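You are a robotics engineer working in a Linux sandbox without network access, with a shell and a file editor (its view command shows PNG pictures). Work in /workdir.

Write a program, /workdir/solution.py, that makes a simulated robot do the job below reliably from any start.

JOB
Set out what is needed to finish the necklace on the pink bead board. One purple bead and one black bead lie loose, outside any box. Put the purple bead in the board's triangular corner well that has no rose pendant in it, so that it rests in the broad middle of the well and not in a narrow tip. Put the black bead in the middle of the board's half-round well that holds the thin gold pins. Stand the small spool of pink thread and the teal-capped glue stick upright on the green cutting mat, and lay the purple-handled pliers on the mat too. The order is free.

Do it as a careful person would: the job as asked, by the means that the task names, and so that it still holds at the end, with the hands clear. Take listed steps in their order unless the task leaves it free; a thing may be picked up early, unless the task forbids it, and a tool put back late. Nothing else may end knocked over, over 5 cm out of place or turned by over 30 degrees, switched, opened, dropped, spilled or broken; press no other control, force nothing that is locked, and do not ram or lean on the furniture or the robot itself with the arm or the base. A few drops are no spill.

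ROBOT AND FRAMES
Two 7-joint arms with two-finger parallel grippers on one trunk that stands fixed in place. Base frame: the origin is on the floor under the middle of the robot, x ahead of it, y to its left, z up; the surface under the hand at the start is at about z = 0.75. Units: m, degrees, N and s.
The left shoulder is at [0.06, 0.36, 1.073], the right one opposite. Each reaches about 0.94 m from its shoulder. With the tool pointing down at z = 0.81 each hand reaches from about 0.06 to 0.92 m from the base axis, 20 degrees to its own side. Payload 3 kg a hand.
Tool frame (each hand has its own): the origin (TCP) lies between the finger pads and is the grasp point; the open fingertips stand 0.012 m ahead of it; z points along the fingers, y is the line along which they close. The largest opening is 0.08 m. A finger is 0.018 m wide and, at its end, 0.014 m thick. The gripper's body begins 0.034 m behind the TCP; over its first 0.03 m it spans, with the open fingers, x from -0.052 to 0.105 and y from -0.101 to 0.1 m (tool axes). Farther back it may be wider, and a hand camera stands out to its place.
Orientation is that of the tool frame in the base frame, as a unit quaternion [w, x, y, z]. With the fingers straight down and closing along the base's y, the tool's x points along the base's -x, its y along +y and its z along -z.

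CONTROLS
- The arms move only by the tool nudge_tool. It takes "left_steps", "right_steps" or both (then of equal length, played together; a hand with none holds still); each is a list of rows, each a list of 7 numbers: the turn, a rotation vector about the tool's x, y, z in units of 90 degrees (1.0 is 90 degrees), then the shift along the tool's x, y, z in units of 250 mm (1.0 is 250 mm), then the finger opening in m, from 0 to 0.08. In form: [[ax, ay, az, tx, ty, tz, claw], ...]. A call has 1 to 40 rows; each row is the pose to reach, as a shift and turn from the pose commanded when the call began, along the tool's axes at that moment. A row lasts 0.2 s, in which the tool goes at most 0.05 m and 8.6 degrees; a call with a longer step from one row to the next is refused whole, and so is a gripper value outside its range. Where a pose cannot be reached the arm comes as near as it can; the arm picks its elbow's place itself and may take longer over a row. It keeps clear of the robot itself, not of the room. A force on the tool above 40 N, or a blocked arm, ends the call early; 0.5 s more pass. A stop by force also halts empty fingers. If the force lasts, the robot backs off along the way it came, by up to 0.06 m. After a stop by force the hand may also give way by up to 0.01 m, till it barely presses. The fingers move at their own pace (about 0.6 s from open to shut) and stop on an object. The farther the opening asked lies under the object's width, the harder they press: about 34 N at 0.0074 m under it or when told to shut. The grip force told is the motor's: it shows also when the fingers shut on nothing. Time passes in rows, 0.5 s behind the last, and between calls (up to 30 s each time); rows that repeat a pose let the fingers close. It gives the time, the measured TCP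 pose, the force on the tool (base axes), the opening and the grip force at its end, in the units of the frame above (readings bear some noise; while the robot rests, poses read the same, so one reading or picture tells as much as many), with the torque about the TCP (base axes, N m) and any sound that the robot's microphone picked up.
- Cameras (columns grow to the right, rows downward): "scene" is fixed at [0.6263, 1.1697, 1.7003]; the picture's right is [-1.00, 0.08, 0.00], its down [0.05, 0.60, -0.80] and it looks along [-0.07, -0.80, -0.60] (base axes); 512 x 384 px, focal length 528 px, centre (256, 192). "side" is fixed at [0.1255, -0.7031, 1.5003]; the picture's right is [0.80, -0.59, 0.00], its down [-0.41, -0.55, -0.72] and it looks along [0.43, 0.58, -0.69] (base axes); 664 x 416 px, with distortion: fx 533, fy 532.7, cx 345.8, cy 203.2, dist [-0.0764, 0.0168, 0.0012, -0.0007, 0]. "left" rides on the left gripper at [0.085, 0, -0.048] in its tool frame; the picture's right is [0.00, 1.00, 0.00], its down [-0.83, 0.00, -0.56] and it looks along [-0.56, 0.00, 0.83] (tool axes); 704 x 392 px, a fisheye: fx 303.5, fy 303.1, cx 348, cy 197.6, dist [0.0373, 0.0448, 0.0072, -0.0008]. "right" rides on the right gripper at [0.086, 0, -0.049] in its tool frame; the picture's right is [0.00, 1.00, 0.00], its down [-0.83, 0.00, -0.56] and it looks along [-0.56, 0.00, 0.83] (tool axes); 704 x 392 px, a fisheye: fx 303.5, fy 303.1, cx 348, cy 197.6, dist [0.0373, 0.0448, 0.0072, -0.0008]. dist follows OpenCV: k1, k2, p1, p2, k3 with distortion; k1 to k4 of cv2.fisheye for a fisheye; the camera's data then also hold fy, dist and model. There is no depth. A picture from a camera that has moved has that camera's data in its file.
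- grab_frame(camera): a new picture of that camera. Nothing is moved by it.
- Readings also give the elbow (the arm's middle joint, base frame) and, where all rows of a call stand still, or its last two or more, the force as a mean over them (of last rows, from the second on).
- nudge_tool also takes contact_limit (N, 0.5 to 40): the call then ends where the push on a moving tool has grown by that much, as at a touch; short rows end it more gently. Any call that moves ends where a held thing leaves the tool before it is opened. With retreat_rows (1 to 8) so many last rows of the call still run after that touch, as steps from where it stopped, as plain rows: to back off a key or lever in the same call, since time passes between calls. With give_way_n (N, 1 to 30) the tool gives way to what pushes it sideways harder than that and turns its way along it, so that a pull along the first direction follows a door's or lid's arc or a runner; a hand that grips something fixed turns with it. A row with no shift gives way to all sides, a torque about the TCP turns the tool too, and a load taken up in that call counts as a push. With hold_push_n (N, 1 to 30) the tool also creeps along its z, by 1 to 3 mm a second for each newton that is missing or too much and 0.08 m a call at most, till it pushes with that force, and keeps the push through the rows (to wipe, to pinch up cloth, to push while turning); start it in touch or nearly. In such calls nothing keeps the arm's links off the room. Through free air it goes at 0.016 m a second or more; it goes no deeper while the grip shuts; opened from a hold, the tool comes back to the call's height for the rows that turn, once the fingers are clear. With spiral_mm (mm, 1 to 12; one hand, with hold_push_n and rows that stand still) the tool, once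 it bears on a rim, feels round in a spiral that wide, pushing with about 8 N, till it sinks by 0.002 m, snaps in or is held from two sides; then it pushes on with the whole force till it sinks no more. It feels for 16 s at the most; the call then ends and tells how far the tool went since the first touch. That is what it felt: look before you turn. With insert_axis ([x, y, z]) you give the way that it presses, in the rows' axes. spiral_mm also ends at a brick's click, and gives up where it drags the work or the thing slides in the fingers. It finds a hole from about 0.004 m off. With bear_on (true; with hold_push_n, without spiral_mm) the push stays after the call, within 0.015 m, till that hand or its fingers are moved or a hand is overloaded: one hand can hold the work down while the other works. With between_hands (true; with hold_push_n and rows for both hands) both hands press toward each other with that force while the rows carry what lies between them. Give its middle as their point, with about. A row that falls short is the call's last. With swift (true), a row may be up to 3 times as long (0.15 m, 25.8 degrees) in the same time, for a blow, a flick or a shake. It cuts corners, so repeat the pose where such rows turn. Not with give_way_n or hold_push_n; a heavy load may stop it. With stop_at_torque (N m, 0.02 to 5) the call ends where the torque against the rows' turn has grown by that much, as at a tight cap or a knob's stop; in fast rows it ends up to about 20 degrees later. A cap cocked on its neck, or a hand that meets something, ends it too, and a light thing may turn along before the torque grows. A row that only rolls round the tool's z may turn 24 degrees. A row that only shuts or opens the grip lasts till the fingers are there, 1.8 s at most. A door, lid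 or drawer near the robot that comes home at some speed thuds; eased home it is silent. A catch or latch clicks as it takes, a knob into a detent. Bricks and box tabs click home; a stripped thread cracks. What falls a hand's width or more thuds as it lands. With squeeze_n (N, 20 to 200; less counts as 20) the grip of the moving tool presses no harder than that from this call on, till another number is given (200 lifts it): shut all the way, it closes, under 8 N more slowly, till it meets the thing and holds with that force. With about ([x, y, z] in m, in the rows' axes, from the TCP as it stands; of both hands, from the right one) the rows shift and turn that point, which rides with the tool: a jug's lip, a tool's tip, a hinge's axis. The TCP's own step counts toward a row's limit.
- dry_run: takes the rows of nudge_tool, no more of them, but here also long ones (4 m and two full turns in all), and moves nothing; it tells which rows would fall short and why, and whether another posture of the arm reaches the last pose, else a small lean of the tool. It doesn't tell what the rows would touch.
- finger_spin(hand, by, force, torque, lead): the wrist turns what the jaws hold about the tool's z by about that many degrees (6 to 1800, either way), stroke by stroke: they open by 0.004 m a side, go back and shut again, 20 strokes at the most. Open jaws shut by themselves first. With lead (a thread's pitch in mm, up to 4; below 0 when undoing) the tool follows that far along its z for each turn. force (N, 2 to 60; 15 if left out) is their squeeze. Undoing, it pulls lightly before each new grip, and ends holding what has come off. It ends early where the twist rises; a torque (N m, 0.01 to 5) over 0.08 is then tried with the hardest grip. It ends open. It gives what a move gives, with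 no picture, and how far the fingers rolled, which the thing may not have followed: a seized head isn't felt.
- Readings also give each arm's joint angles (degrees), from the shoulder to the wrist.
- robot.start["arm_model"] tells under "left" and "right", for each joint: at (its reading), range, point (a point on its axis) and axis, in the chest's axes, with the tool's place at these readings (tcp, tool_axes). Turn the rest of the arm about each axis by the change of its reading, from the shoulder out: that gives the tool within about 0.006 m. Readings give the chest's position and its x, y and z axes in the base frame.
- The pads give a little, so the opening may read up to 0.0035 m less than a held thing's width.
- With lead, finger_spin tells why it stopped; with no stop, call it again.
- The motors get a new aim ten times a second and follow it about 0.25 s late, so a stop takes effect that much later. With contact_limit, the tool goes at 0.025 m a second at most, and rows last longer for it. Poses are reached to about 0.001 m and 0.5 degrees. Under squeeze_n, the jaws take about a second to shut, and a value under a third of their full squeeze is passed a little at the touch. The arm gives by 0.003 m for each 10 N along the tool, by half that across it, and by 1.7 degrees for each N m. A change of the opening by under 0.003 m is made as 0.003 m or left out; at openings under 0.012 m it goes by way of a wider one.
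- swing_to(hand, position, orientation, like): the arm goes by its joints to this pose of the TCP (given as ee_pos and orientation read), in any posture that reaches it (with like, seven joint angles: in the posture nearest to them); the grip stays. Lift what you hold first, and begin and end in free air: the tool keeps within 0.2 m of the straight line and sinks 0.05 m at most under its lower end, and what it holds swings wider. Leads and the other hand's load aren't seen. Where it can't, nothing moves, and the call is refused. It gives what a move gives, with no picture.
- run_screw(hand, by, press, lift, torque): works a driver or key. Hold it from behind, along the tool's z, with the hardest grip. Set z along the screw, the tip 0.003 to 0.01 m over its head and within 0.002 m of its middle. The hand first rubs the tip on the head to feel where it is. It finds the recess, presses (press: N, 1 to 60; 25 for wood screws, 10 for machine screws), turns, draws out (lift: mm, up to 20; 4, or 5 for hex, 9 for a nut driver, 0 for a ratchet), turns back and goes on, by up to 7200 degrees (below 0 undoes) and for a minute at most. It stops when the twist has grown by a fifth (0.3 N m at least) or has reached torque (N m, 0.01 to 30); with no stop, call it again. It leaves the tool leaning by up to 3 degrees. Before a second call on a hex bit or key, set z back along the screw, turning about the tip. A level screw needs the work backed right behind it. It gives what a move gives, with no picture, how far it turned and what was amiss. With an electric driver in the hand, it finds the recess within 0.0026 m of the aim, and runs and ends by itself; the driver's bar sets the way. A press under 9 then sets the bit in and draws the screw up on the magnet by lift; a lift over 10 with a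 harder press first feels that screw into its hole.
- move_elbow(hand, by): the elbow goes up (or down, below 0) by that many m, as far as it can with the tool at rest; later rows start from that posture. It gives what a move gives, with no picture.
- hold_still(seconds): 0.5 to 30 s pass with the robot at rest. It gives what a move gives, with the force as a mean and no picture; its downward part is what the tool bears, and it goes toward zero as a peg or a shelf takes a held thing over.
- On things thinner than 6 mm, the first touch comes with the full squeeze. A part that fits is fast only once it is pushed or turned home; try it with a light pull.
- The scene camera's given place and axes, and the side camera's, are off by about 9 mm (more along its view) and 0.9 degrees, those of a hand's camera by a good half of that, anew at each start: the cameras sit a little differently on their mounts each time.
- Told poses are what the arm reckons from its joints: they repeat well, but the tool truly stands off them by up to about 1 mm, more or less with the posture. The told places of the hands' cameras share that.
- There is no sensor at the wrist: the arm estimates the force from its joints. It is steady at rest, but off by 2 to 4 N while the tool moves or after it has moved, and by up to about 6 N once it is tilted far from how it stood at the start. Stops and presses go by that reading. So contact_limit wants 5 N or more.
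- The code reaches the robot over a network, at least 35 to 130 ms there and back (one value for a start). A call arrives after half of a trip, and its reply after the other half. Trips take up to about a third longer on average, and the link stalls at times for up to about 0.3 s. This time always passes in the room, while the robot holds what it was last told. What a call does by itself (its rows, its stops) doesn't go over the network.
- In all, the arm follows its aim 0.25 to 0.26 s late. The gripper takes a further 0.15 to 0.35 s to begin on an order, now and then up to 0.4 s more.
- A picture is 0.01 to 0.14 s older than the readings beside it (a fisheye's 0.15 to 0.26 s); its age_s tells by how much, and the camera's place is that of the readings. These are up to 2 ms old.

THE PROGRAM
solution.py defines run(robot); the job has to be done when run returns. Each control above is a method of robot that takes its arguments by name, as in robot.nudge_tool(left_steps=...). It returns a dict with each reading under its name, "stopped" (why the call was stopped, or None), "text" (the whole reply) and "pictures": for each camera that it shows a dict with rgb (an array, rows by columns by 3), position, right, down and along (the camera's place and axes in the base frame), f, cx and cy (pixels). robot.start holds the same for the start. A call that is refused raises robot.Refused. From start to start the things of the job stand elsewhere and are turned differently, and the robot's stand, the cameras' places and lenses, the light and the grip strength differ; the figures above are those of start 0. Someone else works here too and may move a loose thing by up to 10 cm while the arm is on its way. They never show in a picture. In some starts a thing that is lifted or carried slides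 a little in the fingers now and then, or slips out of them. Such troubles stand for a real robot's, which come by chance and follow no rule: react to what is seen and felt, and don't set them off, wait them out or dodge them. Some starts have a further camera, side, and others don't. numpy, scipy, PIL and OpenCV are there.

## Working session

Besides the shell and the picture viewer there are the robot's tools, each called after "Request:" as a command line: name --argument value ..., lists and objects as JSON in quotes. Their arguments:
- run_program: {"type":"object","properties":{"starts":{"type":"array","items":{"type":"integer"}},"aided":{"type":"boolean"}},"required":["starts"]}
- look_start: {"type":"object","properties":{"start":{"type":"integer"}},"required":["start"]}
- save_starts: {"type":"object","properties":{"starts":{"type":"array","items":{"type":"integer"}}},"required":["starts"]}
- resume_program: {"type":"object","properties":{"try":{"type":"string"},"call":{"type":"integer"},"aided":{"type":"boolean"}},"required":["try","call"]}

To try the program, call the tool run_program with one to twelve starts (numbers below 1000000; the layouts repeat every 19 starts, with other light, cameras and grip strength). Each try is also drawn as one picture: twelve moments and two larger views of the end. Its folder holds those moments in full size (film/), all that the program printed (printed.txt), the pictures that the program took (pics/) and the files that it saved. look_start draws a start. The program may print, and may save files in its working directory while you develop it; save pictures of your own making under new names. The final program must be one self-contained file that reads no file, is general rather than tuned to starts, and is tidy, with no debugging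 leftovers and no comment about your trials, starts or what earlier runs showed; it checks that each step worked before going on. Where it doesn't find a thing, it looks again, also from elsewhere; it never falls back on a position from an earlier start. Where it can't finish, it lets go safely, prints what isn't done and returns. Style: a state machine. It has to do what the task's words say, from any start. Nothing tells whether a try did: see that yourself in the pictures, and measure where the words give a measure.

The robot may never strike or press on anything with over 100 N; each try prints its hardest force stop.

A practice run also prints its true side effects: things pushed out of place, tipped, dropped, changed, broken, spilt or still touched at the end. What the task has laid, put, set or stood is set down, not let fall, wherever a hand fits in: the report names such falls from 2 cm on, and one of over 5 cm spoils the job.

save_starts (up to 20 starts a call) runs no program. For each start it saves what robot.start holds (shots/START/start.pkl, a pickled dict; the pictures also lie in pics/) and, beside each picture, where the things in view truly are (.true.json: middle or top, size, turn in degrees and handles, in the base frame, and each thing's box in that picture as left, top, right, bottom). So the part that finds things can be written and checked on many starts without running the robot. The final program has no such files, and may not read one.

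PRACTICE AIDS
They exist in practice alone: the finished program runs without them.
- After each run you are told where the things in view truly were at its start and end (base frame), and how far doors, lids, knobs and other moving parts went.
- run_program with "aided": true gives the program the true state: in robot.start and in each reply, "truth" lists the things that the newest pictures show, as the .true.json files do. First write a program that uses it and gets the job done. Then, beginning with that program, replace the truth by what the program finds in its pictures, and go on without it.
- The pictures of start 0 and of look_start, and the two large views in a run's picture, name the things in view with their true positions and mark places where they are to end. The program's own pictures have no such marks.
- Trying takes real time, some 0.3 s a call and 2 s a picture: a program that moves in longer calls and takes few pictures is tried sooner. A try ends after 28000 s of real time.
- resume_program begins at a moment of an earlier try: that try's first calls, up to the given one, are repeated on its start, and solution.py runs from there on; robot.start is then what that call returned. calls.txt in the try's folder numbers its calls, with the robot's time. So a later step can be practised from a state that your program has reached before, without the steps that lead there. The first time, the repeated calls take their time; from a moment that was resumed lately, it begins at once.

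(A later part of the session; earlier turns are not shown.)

```bash
cd /workdir; cat src/10_head.py src/20_geom.py src/25_colour.py src/30_cam.py src/40_forms.py src/50_find.py
```

```text
"""Set out the beads and tools for the necklace.

Everything is found with the hand cameras, which are first calibrated on the cutting mat.
A state machine then takes one thing at a time: find, plan, grasp, carry, set down, check.
Units are metres, degrees and newtons, in the robot's base frame.
"""
import itertools
from dataclasses import dataclass, field
from enum import Enum, auto

import cv2
import numpy as np
from scipy import ndimage, optimize
from scipy.spatial.distance import cdist
from scipy.spatial.transform import Rotation

# Heights of the surfaces.
TABLE = 0.750
MAT = TABLE + 0.003
WELL_FLOOR = MAT + 0.002
BOARD = MAT + 0.013
CLUTTER = TABLE + 0.04          # allowed for whatever else stands about

WORK_AREA = ((0.1, -0.85), (1.15, 0.85))


# ---------------------------------------------------------------- geometry

def wrap(angle, period=360.0):
    return (angle + period / 2) % period - period / 2


def heading(vector):
    return float(np.degrees(np.arctan2(vector[1], vector[0])))


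def turn2(angle):
    c, s = np.cos(np.radians(angle)), np.sin(np.radians(angle))
    return np.array([[c, -s], [s, c]])


def at_height(xy, z):
    xy = np.asarray(xy, float)[..., :2]
    return np.concatenate([xy, np.broadcast_to(z, xy.shape[:-1])[..., None]], -1)


def distance(a, b):
    """Distance in the plane of the table."""
    return float(np.linalg.norm(np.asarray(a)[:2] - np.asarray(b)[:2]))


def ring(radius, count):
    angles = np.arange(count) * 2 * np.pi / count
    return radius * np.stack([np.cos(angles), np.sin(angles)], -1)


def disc(radius, step):
    line = np.arange(-(radius // step), radius // step + 1) * step
    points = np.stack(np.meshgrid(line, line), -1).reshape(-1, 2)
    return points[np.linalg.norm(points, axis=1) <= radius]


def block(step, *ranges):
    """Points that fill a box given by one (low, high) pair for each axis."""
    lines = [np.linspace(a, b, int(np.ceil((b - a) / step)) + 1) for a, b in ranges]
    return np.stack(np.meshgrid(*lines, indexing="ij"), -1).reshape(-1, len(ranges))


def blur(image, sigma):
    return cv2.GaussianBlur(np.asarray(image, np.float32), (0, 0), sigma)


def ramp(value, low, high):
    """A soft threshold: 0 at low, 1 at high."""
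    return np.clip((value - low) / (high - low), 0, 1)


class Grid:
    """A top-down raster; rows run along x and columns along y."""

    def __init__(self, low, high, cell):
        self.low, self.cell = np.asarray(low, float)[:2], cell
        self.shape = tuple(np.round((np.asarray(high)[:2] - self.low) / cell).astype(int) + 1)
        self.points = self.place(np.moveaxis(np.indices(self.shape), 0, -1))

    @classmethod
    def around(cls, middle, radius, cell):
        middle = np.asarray(middle)[:2]
        return cls(middle - radius, middle + radius, cell)

    def place(self, index):
        return self.low + np.asarray(index) * self.cell

    def index(self, points):
        index = np.round((np.asarray(points)[..., :2] - self.low) / self.cell).astype(int)
        return tuple(np.clip(index[..., axis], 0, self.shape[axis] - 1) for axis in (0, 1))


# ---------------------------------------------------------------- colours

WOOD_TINT = (0.21, -0.30)       # log(red / green) and log(blue / green) of the table
MOUNT_SPREAD = np.array([0.005, 0.005, 0.01, 0.01, 0.01, 0.01])


def colour_layers(rgb, seen):
    """Soft colour classes of a colour-balanced picture, each from 0 to 1."""
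    def tints(sigma):
        soft = blur(rgb, sigma) + 4.0
        return np.log(soft[..., 0] / soft[..., 1]), np.log(soft[..., 2] / soft[..., 1]), soft.mean(2)

    def morph(image, operation, size):
        return cv2.morphologyEx(image, operation, np.ones((size, size), np.uint8))

    red, blue, level = tints(0.7)
    calm_red, calm_blue, calm_level = tints(1.2)
    unshaded = ramp(calm_level / morph(calm_level, cv2.MORPH_CLOSE, 21), 0.62, 0.72)
    wood = (ramp(calm_red, 0.07, 0.11) * ramp(calm_red, 0.36, 0.31) * unshaded * ramp(calm_level, 40, 65)
            * ramp(calm_blue + 0.5 * calm_red, -0.06, -0.10) * ramp(calm_blue, -0.56, -0.48))
    mat = (ramp(calm_red, -0.06, -0.11) * ramp(calm_red, -0.62, -0.52)
           * ramp(calm_blue, 0.04, -0.01) * ramp(calm_blue, -0.36, -0.28))
    pink = ramp(red, 0.16, 0.26) * ramp(blue, -0.14, -0.07) * ramp(blue - 0.4 * red, 0.06, 0.0)
    white = (ramp(red, -0.11, -0.04) * ramp(red, 0.22, 0.15) * ramp(blue, -0.21, -0.13)
             * ramp(blue, 0.16, 0.10) * ramp(level, 70, 100))
    wood, mat = morph(wood, cv2.MORPH_OPEN, 5), morph(mat, cv2.MORPH_OPEN, 5)
    classes = {
        "wood": wood,
        "mat": mat,
        "bare": morph(wood + mat, cv2.MORPH_CLOSE, 5),
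        "pink": pink,
        "white": white,
        "board": np.maximum(pink, white * ramp(level, 170, 210)),
        "thread": pink * ramp(red, 0.30, 0.45),
        "teal": ramp(red, -0.36, -0.60) * ramp(blue, -0.14, -0.05) * ramp(blue, 0.30, 0.20),
        "purple": ramp(blue - 0.3 * red, -0.05, 0.12) * ramp(red, -0.05, 0.08),
        "shade": ramp(level / morph(level, cv2.MORPH_CLOSE, 31), 0.85, 0.60),
    }
    layers = {name: (value * seen).astype(np.float32) for name, value in classes.items()}
    layers.update(level=level, red=red, blue=blue, seen=seen.astype(np.float32), rgb=rgb)
    return layers


# ---------------------------------------------------------------- hand cameras

class Camera:
    """What has been learnt about one hand camera: its mounting error and its colour cast."""

    def __init__(self):
        self.error = np.zeros(6)
        self.gain = np.ones(3, np.float32)

    def balance(self, views):
        """Set the colour gains so that the wood of the table gets its nominal tint."""
        rgb = np.concatenate([v.rgb[20:270:4, 120:-120:4].reshape(-1, 3) for v in views]) + 1.0
        red, blue = np.log(rgb[:, 0] / rgb[:, 1]), np.log(rgb[:, 2] / rgb[:, 1])
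        wood = (red > 0.03) & (blue < -0.12) & (rgb[:, 1] > 70) & (rgb[:, 0] < 245)
        if wood.sum() > 500:
            self.gain = np.exp([WOOD_TINT[0] - np.median(red[wood]), 0,
                                WOOD_TINT[1] - np.median(blue[wood])]).astype(np.float32)
        for view in views:
            view.forget()

    def calibrate(self, views):
        """Fit the mounting error so that rays to the same marks meet; tell whether they do."""
        marks = [view.marks() for view in views]
        origins = np.array([view.told_origin for view in views])
        axes = np.array([view.told_axes for view in views])

        def sight(error, index, rays):
            rays = rays @ Rotation.from_rotvec(error[3:]).as_matrix().T
            rays = np.einsum("...ij,...j->...i", axes[index], rays)
            origin = origins[index] + axes[index] @ error[:3]
            slope = rays[:, :2] / rays[:, 2:]
            return origin[..., :2] + slope * (TABLE - origin[..., 2:]), slope

        def pair_up(error, gate):
            places = [sight(error, i, mark[0])[0] for i, mark in enumerate(marks)]
            found = []
            for i, j in itertools.combinations(range(len(views)), 2):
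                if min(len(places[i]), len(places[j])) < 2:
                    continue
                unlike = cdist(marks[i][1], marks[j][1])
                apart = cdist(places[i], places[j])
                unlike[apart > gate] = 1e4
                best = unlike.argmin(1)
                first, second = np.partition(unlike, 1, axis=1)[:, :2].T
                mutual = unlike.argmin(0)[best] == np.arange(len(best))
                keep = np.flatnonzero(mutual & (first < 230) & (first < 0.7 * second))
                found.append((np.full(len(keep), i), marks[i][0][keep], np.full(len(keep), j),
                              marks[j][0][best[keep]], marks[i][2][keep]))
            return [np.concatenate(column) for column in zip(*found)]

        def misses(error, i, rays_i, j, rays_j, heights):
            (a, slope_a), (b, slope_b) = sight(error, i, rays_i), sight(error, j, rays_j)
            gap, slope = a - b, slope_a - slope_b
            height = -(gap * slope).sum(1) / np.maximum((slope * slope).sum(1), 1e-6)
            height = np.clip(height, heights[:, 0] - TABLE, heights[:, 1] - TABLE)
            return gap + slope * height[:, None]

        def fit(error, pairs, scales):
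            def residuals(e):
                return np.r_[misses(e, *pairs).ravel(), 0.001 * e / MOUNT_SPREAD]
            for scale in scales:
                result = optimize.least_squares(residuals, error, loss="cauchy", f_scale=scale,
                                                x_scale=MOUNT_SPREAD)
                error = result.x
            return result

        pairs = pair_up(np.zeros(6), 0.04)
        if not pairs or len(pairs[0]) < 30:
            return False
        trials = [fit(np.array([0, 0, along, 0, 0, 0]), pairs, (0.003, 0.001))
                  for along in (-0.012, 0.0, 0.012)]
        error = min(trials, key=lambda trial: trial.cost).x
        pairs = pair_up(error, 0.012)
        self.error = fit(error, pairs, (0.001,)).x
        agreeing = np.linalg.norm(misses(self.error, *pairs), axis=1) < 0.0015
        return agreeing.sum() >= 80 and agreeing.mean() > 0.5


class View:
    """One fisheye picture with its corrected pose and its colour classes."""

    def __init__(self, picture, camera, opening):
        self.rgb = np.asarray(picture["rgb"])
        self.camera, self.opening = camera, opening
        self.told_origin = np.asarray(picture["position"], float)
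        self.told_axes = np.array([picture[k] for k in ("right", "down", "along")], float).T
        self.focal = np.array([picture["f"], picture.get("fy", picture["f"])])
        self.centre = np.array([picture["cx"], picture["cy"]])
        self.lens = np.r_[np.asarray(picture.get("dist", np.zeros(4)))[:4][::-1], 1.0]
        self.layers = {}

    def forget(self):
        self.layers = {}

    @property
    def origin(self):
        return self.told_origin + self.told_axes @ self.camera.error[:3]

    @property
    def axes(self):
        return self.told_axes @ Rotation.from_rotvec(self.camera.error[3:]).as_matrix()

    def pixels(self, points):
        local = (np.asarray(points) - self.origin) @ self.axes
        off_axis = np.maximum(np.hypot(local[..., 0], local[..., 1]), 1e-9)
        angle = np.minimum(np.arctan2(off_axis, local[..., 2]), 1.5)
        stretch = angle * np.polyval(self.lens, angle * angle) / off_axis
        return local[..., :2] * stretch[..., None] * self.focal + self.centre

    def rays(self, pixels):
        """Unit rays through pixels, in the camera's own axes."""
        flat = (np.asarray(pixels, float) - self.centre) / self.focal
        bent = np.maximum(np.linalg.norm(flat, axis=-1, keepdims=True), 1e-9)
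        angle = bent
        for _ in range(30):
            angle = (angle + bent / np.polyval(self.lens, angle * angle)) / 2
        return np.concatenate([flat / bent * np.sin(angle), np.cos(angle)], -1)

    def ground(self, pixels, z):
        rays = self.rays(pixels) @ self.axes.T
        return self.origin + rays * (z - self.origin[2]) / np.minimum(rays[..., 2:], -0.05)

    def sample(self, name, points):
        """A layer's values where the points appear; 0 outside the picture."""
        return self.read(name, self.pixels(points))

    def read(self, name, pixels):
        flat = pixels.astype(np.float32).reshape(-1, 2)
        padded = np.resize(flat, (len(flat) // 512 + 1, 512, 2))
        layer = self.layer(name)
        values = cv2.remap(layer, padded, None, cv2.INTER_LINEAR).reshape(-1, *layer.shape[2:])
        return values[:len(flat)].reshape(pixels.shape[:-1] + layer.shape[2:])

    def shows(self, points, slant=55):
        return (self.sample("seen", points) > 0.9) & (self.slant(points) < slant)

    def slant(self, points):
        """How far from the vertical the camera looks at the points."""
        offset = np.asarray(points) - self.origin
        return np.degrees(np.arctan2(np.hypot(offset[..., 0], offset[..., 1]), -offset[..., 2]))

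    def layer(self, name):
        if not self.layers:
            self.layers = colour_layers(self.rgb * self.camera.gain, self.unobstructed())
        return self.layers[name]

    def unobstructed(self):
        """The part of the picture that lies within the lens and is not hidden by the hand."""
        rows, columns = np.indices(self.rgb.shape[:2])
        across = np.abs(columns - self.centre[0]) / self.focal[0]
        down = (rows - self.centre[1]) / self.focal[1]
        fingers = (down > 0.21) & (across > 4.0 * self.opening - 0.08)
        return (np.hypot(across, down) < 1.12) & (down < 0.52) & ~fingers

    def marks(self):
        """Distinct marks near the table: their rays, descriptors and possible heights."""
        grid = Grid.around(self.origin, 0.36, 0.001)
        points = at_height(grid.points, MAT)
        grey = cv2.createCLAHE(2.0, (6, 6)).apply(
            np.clip(self.sample("level", points), 0, 255).astype(np.uint8))
        usable = ndimage.binary_erosion(self.shows(points), iterations=6)
        sift = cv2.SIFT_create(2000, contrastThreshold=0.015)
        keys, descriptors = sift.detectAndCompute(grey, usable.astype(np.uint8))
        if not keys:
            return np.zeros((0, 3)), np.zeros((0, 128)), np.zeros((0, 2))
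        places = at_height(grid.place([key.pt[::-1] for key in keys]), MAT)
        heights = np.tile([TABLE, TABLE + 0.03], (len(keys), 1))
        for name, z in (("wood", TABLE), ("mat", MAT)):
            heights[blur(self.sample(name, points), 5)[grid.index(places)] > 0.9] = z
        return self.rays(self.pixels(places)), descriptors, heights


# ---------------------------------------------------------------- shapes of the things

@dataclass(eq=False)
class Form:
    """One way in which a thing rests. Points are in its own frame, from the surface up."""
    key: tuple                  # colour class, height and size of the patch that gives it away
    body: np.ndarray            # points on its surface
    grip: tuple                 # TCP along its x, and above the surface
    openings: tuple             # of the fingers on the way down, the better one first
    width: tuple                # least and most that the fingers read when they hold it
    squeeze: float = 20
    pattern: tuple = ()         # (colour class, weight, points) as seen from above
    round: bool = True
    fallen_lean: float = None   # for a fallen thing: the hand's lean that stands it up

    @property
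    def height(self):
        return self.body[:, 2].max()


def upright_body(radius, height):
    return np.concatenate([at_height(np.r_[ring(radius, 16), ring(radius / 2, 6)], z)
                           for z in np.linspace(0, height, int(height / 0.008) + 2)])


def lying_body(radius, length):
    return upright_body(radius, length)[:, ::-1] + [-length / 2, 0, radius]


def far_rim(radius, z):
    """The half of a circle away from the camera; a round pattern's x points at the camera."""
    points = ring(radius, 32)
    return at_height(points[points[:, 0] < 0.1 * radius], z)


def outline(half_x, half_y, step):
    points = block(step, (-half_x, half_x), (-half_y, half_y))
    return points[np.isclose(np.abs(points), [half_x, half_y]).any(1)]


def pliers_handles(offset):
    """Lines along both handles, `offset` outside their middles."""
    x = np.linspace(-0.046, 0.046, 12)
    y = np.interp(x, (-0.01, 0.02, 0.05), (0.0207, 0.019, 0.0155)) + offset
    return np.r_[np.c_[x, y], np.c_[x, -y]]


BEAD_RADIUS = 0.004
PLIERS_HEAD = block(0.005, (0.055, 0.122), (-0.012, 0.012))

BEAD = Form(key=(None, BEAD_RADIUS, 0.004), body=upright_body(BEAD_RADIUS, 2 * BEAD_RADIUS),
            grip=(0, 0.012), openings=(0.022, 0.015), width=(0.004, 0.0092))
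GLUE_UPRIGHT = Form(
    key=("teal", 0.097, 0.012), body=upright_body(0.0125, 0.097),
    grip=(0, 0.068), openings=(0.06, 0.04), width=(0.020, 0.028),
    pattern=(("teal", 0.5, at_height(disc(0.009, 0.003), 0.097)),
             ("teal", 0.5, at_height(ring(0.011, 24), 0.097)),
             ("teal", -1, far_rim(0.0145, 0.097))))
GLUE_FALLEN = Form(
    key=("teal", 0.0125, 0.012), body=lying_body(0.0125, 0.097), round=False, fallen_lean=-78,
    grip=(0.018, 0.016), openings=(0.05, 0.038), width=(0.020, 0.028), squeeze=30,
    pattern=(("teal", 0.7, at_height(block(0.004, (0.018, 0.046), (-0.007, 0.007)), 0.0125)),
             ("teal", -1, at_height(outline(0.023, 0.016, 0.004) + [0.032, 0], 0.0125)),
             ("white", 0.3, at_height(block(0.004, (-0.034, 0.010), (-0.008, 0.008)), 0.0125))))
SPOOL_UPRIGHT = Form(
    key=("white", 0.043, 0.014), body=upright_body(0.014, 0.043),
    grip=(0, 0.026), openings=(0.056, 0.04), width=(0.012, 0.030),
    pattern=(("white", 0.7, at_height(np.r_[ring(0.007, 12), ring(0.0123, 24)], 0.043)),
             ("white", -0.7, far_rim(0.016, 0.043)),
             ("white", -0.3, at_height(disc(0.0016, 0.001), 0.043)),
             ("thread", 0.3, block(0.003, (0.009, 0.009), (-0.005, 0.005), (0.008, 0.014)))))
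SPOOL_FALLEN = Form(
    key=("thread", 0.014, 0.012), body=lying_body(0.014, 0.043), round=False, fallen_lean=-60,
    grip=(0.003, 0.017), openings=(0.05, 0.038), width=(0.012, 0.030),
    pattern=(("thread", 0.8, at_height(block(0.004, (-0.012, 0.012), (-0.008, 0.008)), 0.018)),
             ("thread", -1, at_height(outline(0.024, 0.015, 0.004), 0.014)),
             ("white", 0.2, at_height(list(itertools.product((-0.02, 0.02), (-0.008, 0, 0.008))),
                                      0.02))))
PLIERS = Form(
    key=("purple", 0.008, 0.03), round=False,
    body=np.concatenate([at_height(np.r_[pliers_handles(0.007), pliers_handles(-0.007),
                                         pliers_handles(0) - [0.005, 0], PLIERS_HEAD], z)
                         for z in (0, 0.008, 0.017)]),
    grip=(0.038, 0.0145), openings=(0.072, 0.064), width=(0.036, 0.058), squeeze=40,
    pattern=(("purple", 0.85, at_height(np.r_[pliers_handles(0.004), pliers_handles(-0.004)], 0.008)),
             ("purple", -0.7, at_height(np.r_[pliers_handles(0.0105), pliers_handles(-0.0105)], 0.008)),
             ("purple", -0.3, at_height(list(itertools.product((-0.055, 0.057), (-0.02, -0.016, 0.016, 0.02))),
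                                        0.008)),
             ("shade", 0.15, at_height(block(0.005, (0.07, 0.11), (-0.005, 0.005)), 0.008))))


@dataclass(eq=False)
class Sighting:
    """Where a thing rests: a point of the surface under it, and its turn."""
    form: Form
    place: np.ndarray
    yaw: float = 0.0
    score: float = 0.0

    def world(self, points):
        points = np.asarray(points, float)
        return self.place + np.concatenate([points[..., :2] @ turn2(self.yaw).T, points[..., 2:]], -1)

    @property
    def body(self):
        return self.world(self.form.body)

    @property
    def grip(self):
        return self.world([self.form.grip[0], 0, self.form.grip[1]])


@dataclass(eq=False)
class Thing:
    name: str
    forms: tuple
    colour: str = None          # of a bead
    well: str = None            # where a bead belongs
    seen: Sighting = None
    done: bool = False
    tries: int = 0
    dropped: bool = False
    missed: list = field(default_factory=list)      # poses at which a grasp has failed


# ---------------------------------------------------------------- finding things

def peaks(view, name, z, size, limit=12):
    """Places at height z where a patch of a colour class and of about that size shows."""
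    sigma = max(0.5 * size * view.focal[0] / max(view.origin[2] - z, 0.05), 0.6)
    soft = blur(view.layer(name), sigma)
    window = np.ones((2 * int(2 * sigma) + 3,) * 2, np.uint8)
    rows, columns = np.nonzero((soft == cv2.dilate(soft, window)) & (soft > 0.12))
    order = np.argsort(-soft[rows, columns])
    places = view.ground(np.c_[columns, rows][order], z)
    chosen = []
    for place in places[view.shows(places)]:
        if len(chosen) < limit and all(distance(place, other) > 1.5 * size for other in chosen):
            chosen.append(place)
    return chosen


def pattern_scores(view, pattern, poses, surface):
    """How well a pattern fits at each pose (x, y, yaw): 1 at best, 0 or less if not at all."""
    cos, sin = np.cos(np.radians(poses[:, 2:])), np.sin(np.radians(poses[:, 2:]))
    total = 0
    for name, weight, points in pattern:
        x = poses[:, :1] + cos * points[:, 0] - sin * points[:, 1]
        y = poses[:, 1:2] + sin * points[:, 0] + cos * points[:, 1]
        pixels = view.pixels(at_height(np.stack([x, y], -1), surface + points[:, 2]))
        seen = view.read("seen", pixels).sum(1)
        total += weight * view.read(name, pixels).sum(1) / np.maximum(seen, 0.7 * len(points))
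    return total


def climb(score, pose, stages):
    """Search ever finer grids round a pose; a stage is (reach, step, turn, turn step)."""
    best = 0.0
    for reach, step, turn, turn_step in stages:
        turns = np.arange(-turn, turn + 1e-9, turn_step)
        poses = pose + np.concatenate([at_height(disc(reach, step), t) for t in turns])
        scores = score(poses)
        best, pose = scores.max(), poses[scores.argmax()]
        near = (scores > best - 0.004) & (np.abs(poses[:, 2] - pose[2]) <= 2 * turn_step)
        pose = poses[near].mean(0)
        if best < 0.25:
            break
    return pose, float(best)


def match_pattern(view, form, seed, surface):
    def score(poses):
        return pattern_scores(view, form.pattern, poses, surface)

    if form.round:
        start = np.r_[seed[:2], heading(view.origin - seed)]
        stages = ((0.02, 0.002, 0, 1), (0.003, 0.0005, 0, 1))
    else:
        start = np.r_[seed[:2], 0]
        stages = ((0.044, 0.004, 180, 10), (0.006, 0.002, 10, 2.5), (0.002, 0.0005, 3, 1))
    pose, best = climb(score, start, stages)
    return Sighting(form, at_height(pose, surface), 0.0 if form.round else wrap(pose[2]), best)


def match_bead(view, colour, seed, surface):
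    """Centre a ball's outline near the seed, and rate its colour, size and roundness."""
    z = surface + BEAD_RADIUS
    ray = at_height(seed, z) - view.origin
    across = np.cross(ray, [1, 0, 0])
    plane = np.array([across, np.cross(ray, across)])
    plane /= np.linalg.norm(plane, axis=1, keepdims=True)

    def tones(poses, offsets):
        pixels = view.pixels(at_height(poses, z)[:, None] + offsets @ plane)
        red, blue = view.read("red", pixels), view.read("blue", pixels)
        return np.log(view.read("level", pixels) + 4), red, blue - 0.3 * red

    def contrast(inner, outer):
        darker, bluer = outer[0] - inner[0], inner[2] - outer[2]
        return darker if colour == "black" else 2 * bluer + 0.3 * darker

    def edge(poses):
        steps = contrast(tones(poses, ring(0.003, 20)), tones(poses, ring(0.005, 20)))
        return 0.3 + np.clip(steps, -0.2, 0.7).mean(1)

    pose, _ = climb(edge, at_height(seed, 0), ((0.004, 0.001, 0, 1), (0.001, 0.00025, 0, 1)))
    inside = [np.median(tone) for tone in tones(pose[None], disc(0.003, 0.00075))]
    around = tones(pose[None], ring(0.0062, 20))
    if colour == "black":
        shape = ramp(contrast(inside, around), 0.12, 0.50).mean()
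        reddest = 0.6 if surface > MAT else 0.35        # it mirrors what it lies on
        tint = (ramp(inside[2], 0.06, -0.02) * ramp(inside[1], -0.26, -0.16)
                * ramp(inside[1], reddest + 0.1, reddest))
    else:
        shape = ramp(contrast(inside, around), 0.10, 0.45).mean()
        tint = ramp(inside[2], -0.12, 0.02) * ramp(inside[1], -0.02, 0.08)
    whole = view.shows(at_height(pose[:2] + ring(0.007, 8), z)).all()
    pixels = view.pixels(at_height(pose[:2] + np.r_[ring(0.011, 16), ring(0.016, 16)], surface))
    grounds = ("board",) if surface > MAT else ("wood", "mat")
    loose = ramp(sum(view.read(name, pixels).mean() for name in grounds), 0.25, 0.6)
    return Sighting(BEAD, at_height(pose, surface), 0.0, float(shape * tint * whole * loose))


def sightings(thing, view, bench, near=None, radius=None):
    """Every place in one view where the thing may be, optionally only near a point."""
    found = []
    for form in thing.forms:
        name, height, size = form.key
        name = name or ("shade" if thing.colour == "black" else thing.colour)
        for seed in peaks(view, name, TABLE + height, size, 150 if form is BEAD else 8):
            if near is not None and distance(seed, near) > radius + 4 * size:
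                continue
            surface = bench.surface(seed)
            if seed[0] < bench.edge or (surface > MAT and form is not BEAD):
                continue
            if form is BEAD:
                found.append(match_bead(view, thing.colour, view.ground(
                    view.pixels(seed), surface + height), surface))
            else:
                found.append(match_pattern(view, form, seed, surface))
    return [s for s in found if s.score > 0.4 and (near is None or distance(s.place, near) < radius)]


def best_sighting(thing, views, bench, near=None, radius=None, allowed=lambda sighting: True):
    """The sighting that the views agree on best, or None."""
    lists = [[s for s in sightings(thing, view, bench, near, radius) if allowed(s)] for view in views]
    best, best_support = None, 0.0
    for sighting in itertools.chain(*lists):
        key = sighting.world([0, 0, sighting.form.key[1]])
        votes = [max((s.score for s in found if s.form is sighting.form
                      and distance(s.place, sighting.place) < 0.006), default=0.0)
                 for view, found in zip(views, lists) if view.shows(key)]
        support = sum(votes) / (len(votes) + 0.5) + 0.1 * sighting.score
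        if sighting.score > 0.55 and support > max(best_support, 0.3):
            best, best_support = sighting, support
    return best
```

```bash
cd /workdir; cat src/60_bench.py src/70_arm.py
```

```text
# ---------------------------------------------------------------- the mat and the board

# In the board's own frame: x runs from the arch of its grooves to their open end.
BOARD_HALF = np.array([0.161, 0.1195])
CORNER_WELL = np.array([-0.122, 0.085])         # broad middle; mirrored in y for the other one
PENDANT = np.array([-0.135, 0.074])             # likewise mirrored
PIN_WELL = np.array([-0.053, 0.0])
ARCH_CENTRE, NECKLACE_RADIUS, PIN_WELL_RADIUS = np.array([-0.031, 0.0]), 0.092, 0.048


@dataclass
class Plate:
    """A flat rectangle: the mat or the board."""
    middle: np.ndarray
    yaw: float
    half: np.ndarray

    def local(self, points):
        return (np.asarray(points)[..., :2] - self.middle) @ turn2(self.yaw)

    def world(self, points):
        return self.middle + np.asarray(points) @ turn2(self.yaw).T

    def depth(self, points):
        """How far inside the outline points lie."""
        return (self.half - np.abs(self.local(points))).min(-1)


def fuse(views, name, points, slant=55):
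    """A layer's mean at points over the views that show them."""
    total = count = 0
    for view in views:
        shown = view.shows(points, slant)
        total, count = total + view.sample(name, points) * shown, count + shown
    return total / np.maximum(count, 1)


def largest_plate(views, name, z):
    grid = Grid(*WORK_AREA, 0.003)
    mask = ndimage.binary_opening(fuse(views, name, at_height(grid.points, z)) > 0.4, iterations=2)
    labels, count = ndimage.label(ndimage.binary_closing(mask, iterations=2))
    if not count:
        return None
    cells = np.argwhere(labels == np.bincount(labels[labels > 0]).argmax())
    middle, size, angle = cv2.minAreaRect(cells.astype(np.float32))
    if size[0] < size[1]:
        size, angle = size[::-1], angle + 90
    return Plate(grid.place(middle), wrap(angle, 180), (np.array(size) + 1) * grid.cell / 2)


def find_mat(views):
    """The mat, its outline fitted to where green meets wood."""
    guess = largest_plate(views, "mat", MAT)
    if not guess or guess.half.min() < 0.08:
        return None
    grid = Grid.around(guess.middle, guess.half.max() + 0.02, 0.0015)
    green, wood = (ndimage.binary_dilation(fuse(views, name, at_height(grid.points, MAT), 45) > 0.5,
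                                           iterations=3) for name in ("mat", "wood"))
    border = grid.points[green & wood & (np.abs(guess.depth(grid.points)) < 0.01)]
    start = np.r_[guess.middle, guess.yaw, guess.half]
    fit = optimize.least_squares(
        lambda p: np.r_[Plate(p[:2], p[2], p[3:]).depth(border), (p - start) * [1, 1, 0.01, 1, 1]],
        start, loss="soft_l1", f_scale=0.002).x
    return Plate(fit[:2], fit[2], fit[3:] + 0.001)


def find_table_edge(views, mat):
    """The x of the table's near edge: the sharpest step in brightness in front of the mat."""
    grid = Grid((0.15, -0.45), (mat.middle[0] - mat.half.min() - 0.05, 0.45), 0.003)
    level = np.median(fuse(views, "level", at_height(grid.points, TABLE)), axis=1)
    steps = (level[3:] - level[:-3]) * (level[:-3] > 0)
    return grid.place([steps.argmax() + 1.5, 0])[0]


def fit_board(views, guess, reach):
    """Fit the board's outline near a guess; None where the views don't bear it out."""
    inner, outer = outline(*(BOARD_HALF - 0.002), 0.008), outline(*(BOARD_HALF + 0.002), 0.008)
    grid = Grid.around(guess.middle, 0.21 + reach, 0.001)
    points = at_height(grid.points, WELL_FLOOR)
    known = np.any([view.shows(points, 50) for view in views], axis=0)
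    image = blur((fuse(views, "board", points, 50) - 0.5) * known, 0.8)

    def score(poses):
        turns = np.array([turn2(yaw) for yaw in poses[:, 2]])
        inside, outside = (image[grid.index(poses[:, None, :2] + np.einsum("nij,kj->nki", turns, p))]
                           for p in (inner, outer))
        return (inside.mean(1) - outside.mean(1)) / shown

    shown = known[grid.index(guess.world(inner))].mean()
    if shown < 0.3:
        return None
    pose, best = climb(score, np.r_[guess.middle, guess.yaw],
                       ((reach, 0.002, 4, 1), (0.003, 0.0005, 1, 0.25)))
    return Plate(pose[:2], pose[2], BOARD_HALF) if best > 0.55 else None


def find_board(views):
    """The board, with its arch told from its open end by the necklace that lies in it."""
    guess = largest_plate(views, "board", WELL_FLOOR)
    board = guess and fit_board(views, Plate(guess.middle, guess.yaw, BOARD_HALF), 0.02)
    if not board:
        return None
    arch = ring(1, 80)
    arch = arch[arch[:, 0] < -0.3]

    def necklace(end):
        inner, middle, outer = (fuse(views, "pink", at_height(board.world(
            (ARCH_CENTRE + arch * (NECKLACE_RADIUS + offset)) * end), BOARD))
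            for offset in (-0.008, 0, 0.008))
        return (np.minimum(inner, outer) - middle).mean()

    board.yaw = wrap(board.yaw + 180 * (necklace(-1) > necklace(1)))
    return board


def pendant_side(views, board):
    """The sign of the pendant's y on the board, or 0 if the views leave it open.

    The pendant roughens the smooth rim that it overlaps and is warmer in tint than a well.
    """
    rim = block(0.002, (-0.1465, -0.1415), (0.058, 0.094))
    floor = CORNER_WELL + [-0.004, -0.006] + disc(0.008, 0.001)
    votes = []
    for view in views:
        rims, floors = (at_height(board.world([points, points * [1, -1]]), z)
                        for points, z in ((rim, BOARD), (floor, BOARD + 0.006)))
        if view.shows(rims, 45).all():
            left, right = view.sample("level", rims).std(1) / 7 - view.sample("blue", floors).mean(1) / 0.04
            votes.append(left - right)
    return int(np.sign(np.median(votes))) if votes and abs(np.median(votes)) > 0.4 else 0


class Relief:
    """A map of how high everything on the table reaches."""

    def __init__(self, grid, heights):
        self.grid, self.widened = grid, {0: heights.astype(np.float32)}

    def rise(self, points, margin):
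        """How far each set of points has to be raised to clear all that is within the margin."""
        cells = round(margin / self.grid.cell)
        if cells not in self.widened:
            kernel = cv2.getStructuringElement(cv2.MORPH_ELLIPSE, (2 * cells + 1,) * 2)
            self.widened[cells] = cv2.dilate(self.widened[0], kernel)
        return (self.widened[cells][self.grid.index(points)] - points[..., 2]).max(-1)


class Bench:
    """The table's edge, the mat, the board, and which parts of table and mat are bare."""

    def __init__(self, edge, mat, board, pendant):
        self.edge, self.mat, self.board, self.pendant = edge, mat, board, pendant
        self.grid = Grid(*WORK_AREA, 0.002)
        self.bare = self.grid.points[..., 0] < edge + 0.01

    def well(self, name):
        """The middle of a well's floor."""
        middle = PIN_WELL if name == "pins" else CORNER_WELL * [1, -self.pendant]
        return at_height(self.board.world(middle), WELL_FLOOR)

    def in_pin_well(self, points):
        offset = self.board.local(points) - ARCH_CENTRE
        return (np.linalg.norm(offset, axis=-1) < PIN_WELL_RADIUS) & (offset[..., 0] < 0)

    def surface(self, point):
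        """The height on which a small thing rests at a point."""
        if self.in_pin_well(point) or distance(point, self.well("corner")) < 0.02:
            return WELL_FLOOR
        return BOARD if self.board.depth(point) > 0 else MAT if self.mat.depth(point) > 0 else TABLE

    def footprint(self, sighting, margin=0.0):
        """The cells that a thing covers."""
        points = (sighting.body[:, None, :2] + ring(margin, 8)).reshape(-1, 2)
        hull = cv2.convexHull(np.column_stack(self.grid.index(points)[::-1]).astype(np.int32))
        return cv2.fillConvexPoly(np.zeros(self.grid.shape, np.uint8), hull, 1) > 0

    def chart(self, views, sightings):
        """Note where the views show bare wood or mat, or one of the things."""
        points = at_height(self.grid.points, TABLE + 0.002)
        for view in views:
            self.bare |= view.shows(points) & (view.sample("bare", points) > 0.5)
        for sighting in sightings:
            self.bare |= self.footprint(sighting, 0.007)

    def relief(self, sightings):
        """The heights of the surfaces, of the clutter on them, and of the given things."""
        points = self.grid.points
        heights = np.where(self.mat.depth(points) > 0, MAT, TABLE)
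        clutter = ndimage.binary_opening(~self.bare)
        heights[clutter] = np.where(self.board.depth(points[clutter]) > -0.012, BOARD, CLUTTER)

        local = self.board.local(points)
        from_arch = np.hypot(np.minimum(local[..., 0] - ARCH_CENTRE[0], 0), local[..., 1])
        on_board = self.board.depth(points) > 0
        heights[on_board] = BOARD
        heights[on_board & (from_arch < NECKLACE_RADIUS + 0.005)] = BOARD + BEAD_RADIUS
        heights[np.linalg.norm(local - PENDANT * [1, self.pendant], axis=-1) < 0.026] = BOARD + 0.007
        heights[self.in_pin_well(points)] = WELL_FLOOR + 0.0015

        for sighting in sightings:
            heights = np.maximum(heights, self.footprint(sighting) * sighting.body[:, 2].max())
        return Relief(self.grid, heights)


# ---------------------------------------------------------------- the arms

# A pose is [x, y, z, yaw, lean] of the TCP. At yaw 0 the camera is on the robot's side of the
# hand, and a positive lean points the fingers away from the camera.
OPEN = 0.08
FINGERTIP = 0.012
TRANSIT = TABLE + 0.17          # an empty hand passes over everything at this height
TOUCH = 6.0
CAMERA_PLACE, CAMERA_ALONG = np.array([0.085, 0, -0.048]), np.array([-0.56, 0, 0.83])
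HAND = np.concatenate([block(0.012, (-0.024, 0.024), (-0.101, 0.101), (-0.034, -0.034)),
                       block(0.012, (0.036, 0.105), (-0.05, 0.05), (-0.035, -0.035)),
                       block(0.012, (-0.052, -0.036), (-0.05, 0.05), (-0.042, -0.042))])

# Poses of the left hand, mirrored for the right one: its rest, and two ways to look over the table.
REST = (0.35, 0.55, 1.0, 0, 0)
SWEEPS = (((0.40, 0.45, 1.0, 0, -15), (0.40, 0.12, 1.0, 0, -15), (0.62, 0.08, 1.0, 0, -15),
           (0.68, 0.05, 0.95, -55, -10), (0.66, 0.16, 0.95, 55, -10), (0.62, 0.40, 1.0, 0, -15)),
          ((0.36, 0.62, 0.95, 25, -15), (0.36, 0.32, 0.95, -25, -20), (0.36, 0.04, 0.95, -25, -20),
           (0.52, 0.02, 0.95, -40, -15), (0.70, 0.08, 0.97, -20, 0), (0.54, 0.24, 0.95, 30, -15),
           (0.68, 0.40, 0.97, 0, 0), (0.56, 0.58, 0.95, 20, -10)))


def finger_points(inner, opening):
    """The undersides of both fingers, and what they sweep between two openings."""
    tip = block(0.0045, (-0.009, 0.009), (inner / 2, opening / 2 + 0.014), (FINGERTIP, FINGERTIP))
    flank = block(0.007, (-0.0105, 0.0105), (0, 0), (-0.022, 0.005))
    flank[:, 1] = opening / 2 + np.interp(flank[:, 2], (-0.022, FINGERTIP), (0.026, 0.014))
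    return np.concatenate([tip, flank, tip * [1, -1, 1], flank * [1, -1, 1]])


def tool_axes(poses):
    angles = poses[..., 3:].reshape(-1, 2) * [1, -1]
    axes = Rotation.from_euler("ZY", angles, degrees=True).as_matrix() * [-1, 1, -1]
    return axes.reshape(*poses.shape[:-1], 3, 3)


def carried(poses, points):
    """Where points of the tool frame are at each pose."""
    return poses[..., None, :3] + points @ np.swapaxes(tool_axes(poses), -1, -2)


def at_level(pose, z):
    return np.r_[pose[:2], z, pose[3:]]


def path_through(stations, step, turn):
    """Poses along straight lines from the first station through the others."""
    legs = []
    for start, end in zip(stations, stations[1:]):
        change = end - start
        count = max(np.linalg.norm(change[:3]) / step, np.linalg.norm(change[3:]) / turn, 1)
        legs.append(np.linspace(start, end, int(np.ceil(count)) + 1)[1:])
    return np.concatenate(legs)


class Arm:
    """One arm with its gripper and its camera."""

    def __init__(self, robot, name):
        self.robot, self.name, self.reading = robot, name, robot.start
        self.mirror = np.array([1, 1, 1, 1, 1] if name == "left" else [1, -1, 1, -1, 1])
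        self.shoulder = np.add(robot.start["chest position"],
                               robot.start["arm_model"][name]["point"][0])
        self.camera = Camera()
        self.opening = OPEN
        self.pose, self.axes = np.zeros(5), np.eye(3)
        self.follow_reading()

    @property
    def position(self):
        return np.array(self.reading[self.name + "_ee_pos"])

    @property
    def width(self):
        return self.reading[self.name + "_grip_width"]

    def follow_reading(self, stopped=False):
        """Take the measured pose as the commanded one where the two have parted."""
        axes = Rotation.from_quat(np.roll(self.reading[self.name + "_orientation"], -1)).as_matrix()
        if stopped or np.linalg.norm(self.position - self.pose[:3]) > 0.0015:
            self.pose[:3] = self.position
        if Rotation.from_matrix(self.axes.T @ axes).magnitude() > np.radians(1):
            self.axes = axes
            self.pose[3] += wrap(heading(axes[:, 1]) - 90 - self.pose[3])
            self.pose[4] = np.degrees(np.arctan2(-axes[2, 0], -axes[2, 2]))

    def rows(self, path):
        turns = Rotation.from_matrix(self.axes.T @ tool_axes(path)).as_rotvec(degrees=True) / 90
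        shifts = (path[:, :3] - self.pose[:3]) @ self.axes / 0.25
        return {self.name + "_steps": np.c_[turns, shifts, np.full(len(path), self.opening)].tolist()}

    def move(self, *stations, speed=0.22, settle=2, **options):
        """Go through the poses in straight lines; tell whether nothing stopped the arm."""
        path = path_through([self.pose, *stations], speed * 0.2, 7.0)
        parts = np.array_split(path, -(-len(path) // 24))
        parts[-1] = np.concatenate([parts[-1], np.tile(path[-1], (settle, 1))])
        for part in parts:
            self.reading = self.robot.nudge_tool(**self.rows(part), **options)
            stopped = self.reading["stopped"] is not None
            row = np.linalg.norm(part[:, :3] - self.position, axis=1).argmin() if stopped else -1
            self.pose, self.axes = part[row].copy(), tool_axes(part[row])
            if stopped or part is parts[-1]:
                self.follow_reading(stopped)
            if stopped:
                return False
        return True

    def route(self, pose):
        """Stations that lead an empty hand over everything to a pose."""
        return [at_level(station, max(station[2], TRANSIT)) for station in (self.pose, pose)] + [pose]

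    def travel(self, pose):
        """Take the empty hand to a pose, open; tell whether it got there."""
        if np.allclose(self.pose, pose, atol=0.002):
            return True
        above, *onward = self.route(pose)
        if self.pose[2] < TRANSIT - 0.005:
            self.move(above, speed=0.12, settle=0)
        self.opening = OPEN
        return self.move(*onward) and self.is_at(pose)

    def is_at(self, pose):
        return np.linalg.norm(self.position - pose[:3]) < 0.003

    def rest(self):
        self.travel(REST * self.mirror)

    def grip(self, opening, **options):
        self.opening = opening
        self.move(self.pose, settle=4, **options)

    def lower(self, z, slack=0.0):
        """Go down to z, or up to `slack` below it, ever slower; tell whether something was touched."""
        for level, speed in ((z + 0.007, 0.2), (z - slack, 0.008)):
            if self.pose[2] > level and not self.move(at_level(self.pose, level), speed=speed,
                                                      settle=0, contact_limit=TOUCH):
                return True
        return False

    def look(self):
        picture = self.robot.grab_frame(camera=self.name)["pictures"][self.name]
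        return View(picture, self.camera, self.width)

    def strain(self, poses):
        """A cost for poses near the ends of the arm's reach or its wrist's turn; infinite beyond."""
        along = tool_axes(poses)[..., 2]
        offset = poses[..., :3] - 0.207 * along - self.shoulder
        axial = (offset * along).sum(-1)
        radial = np.linalg.norm(offset - axial[..., None] * along, axis=-1)
        stretch = np.hypot(radial - 0.088, axial)
        bearing = np.degrees(np.arctan2(*np.moveaxis(poses[..., 1::-1] - self.shoulder[1::-1], -1, 0)))
        turn = self.mirror[3] * (poses[..., 3] - bearing)
        cost = 3 * ramp(stretch, 0.67, 0.71) + 3 * ramp(stretch, 0.27, 0.19) + np.abs(turn) / 150
        return np.where((stretch < 0.709) & (turn > -190) & (turn < 100), cost, np.inf)

    def can_follow(self, stations):
        reply = self.robot.dry_run(**self.rows(path_through([self.pose, *stations], 0.2, 45)))
        return not any("fall short" in key for key in reply)

    def viewpoint(self, point, swing, height=0.24):
        """A pose from which the camera sees a point from above, swung round it by an angle."""
        yaw = heading(point - self.shoulder) + swing
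        poses = np.array([[0, 0, 0, yaw, lean] for lean in (-15, -8, 0, 8, 16)], float)
        along = tool_axes(poses) @ CAMERA_ALONG
        poses[:, :3] = point + along * height / along[:, 2:] - tool_axes(poses) @ CAMERA_PLACE
        poses[:, 2] = np.maximum(poses[:, 2], TRANSIT)
        return poses[np.argmin(np.minimum(self.strain(poses), 100) + 0.2 * np.arange(len(poses)))]
```

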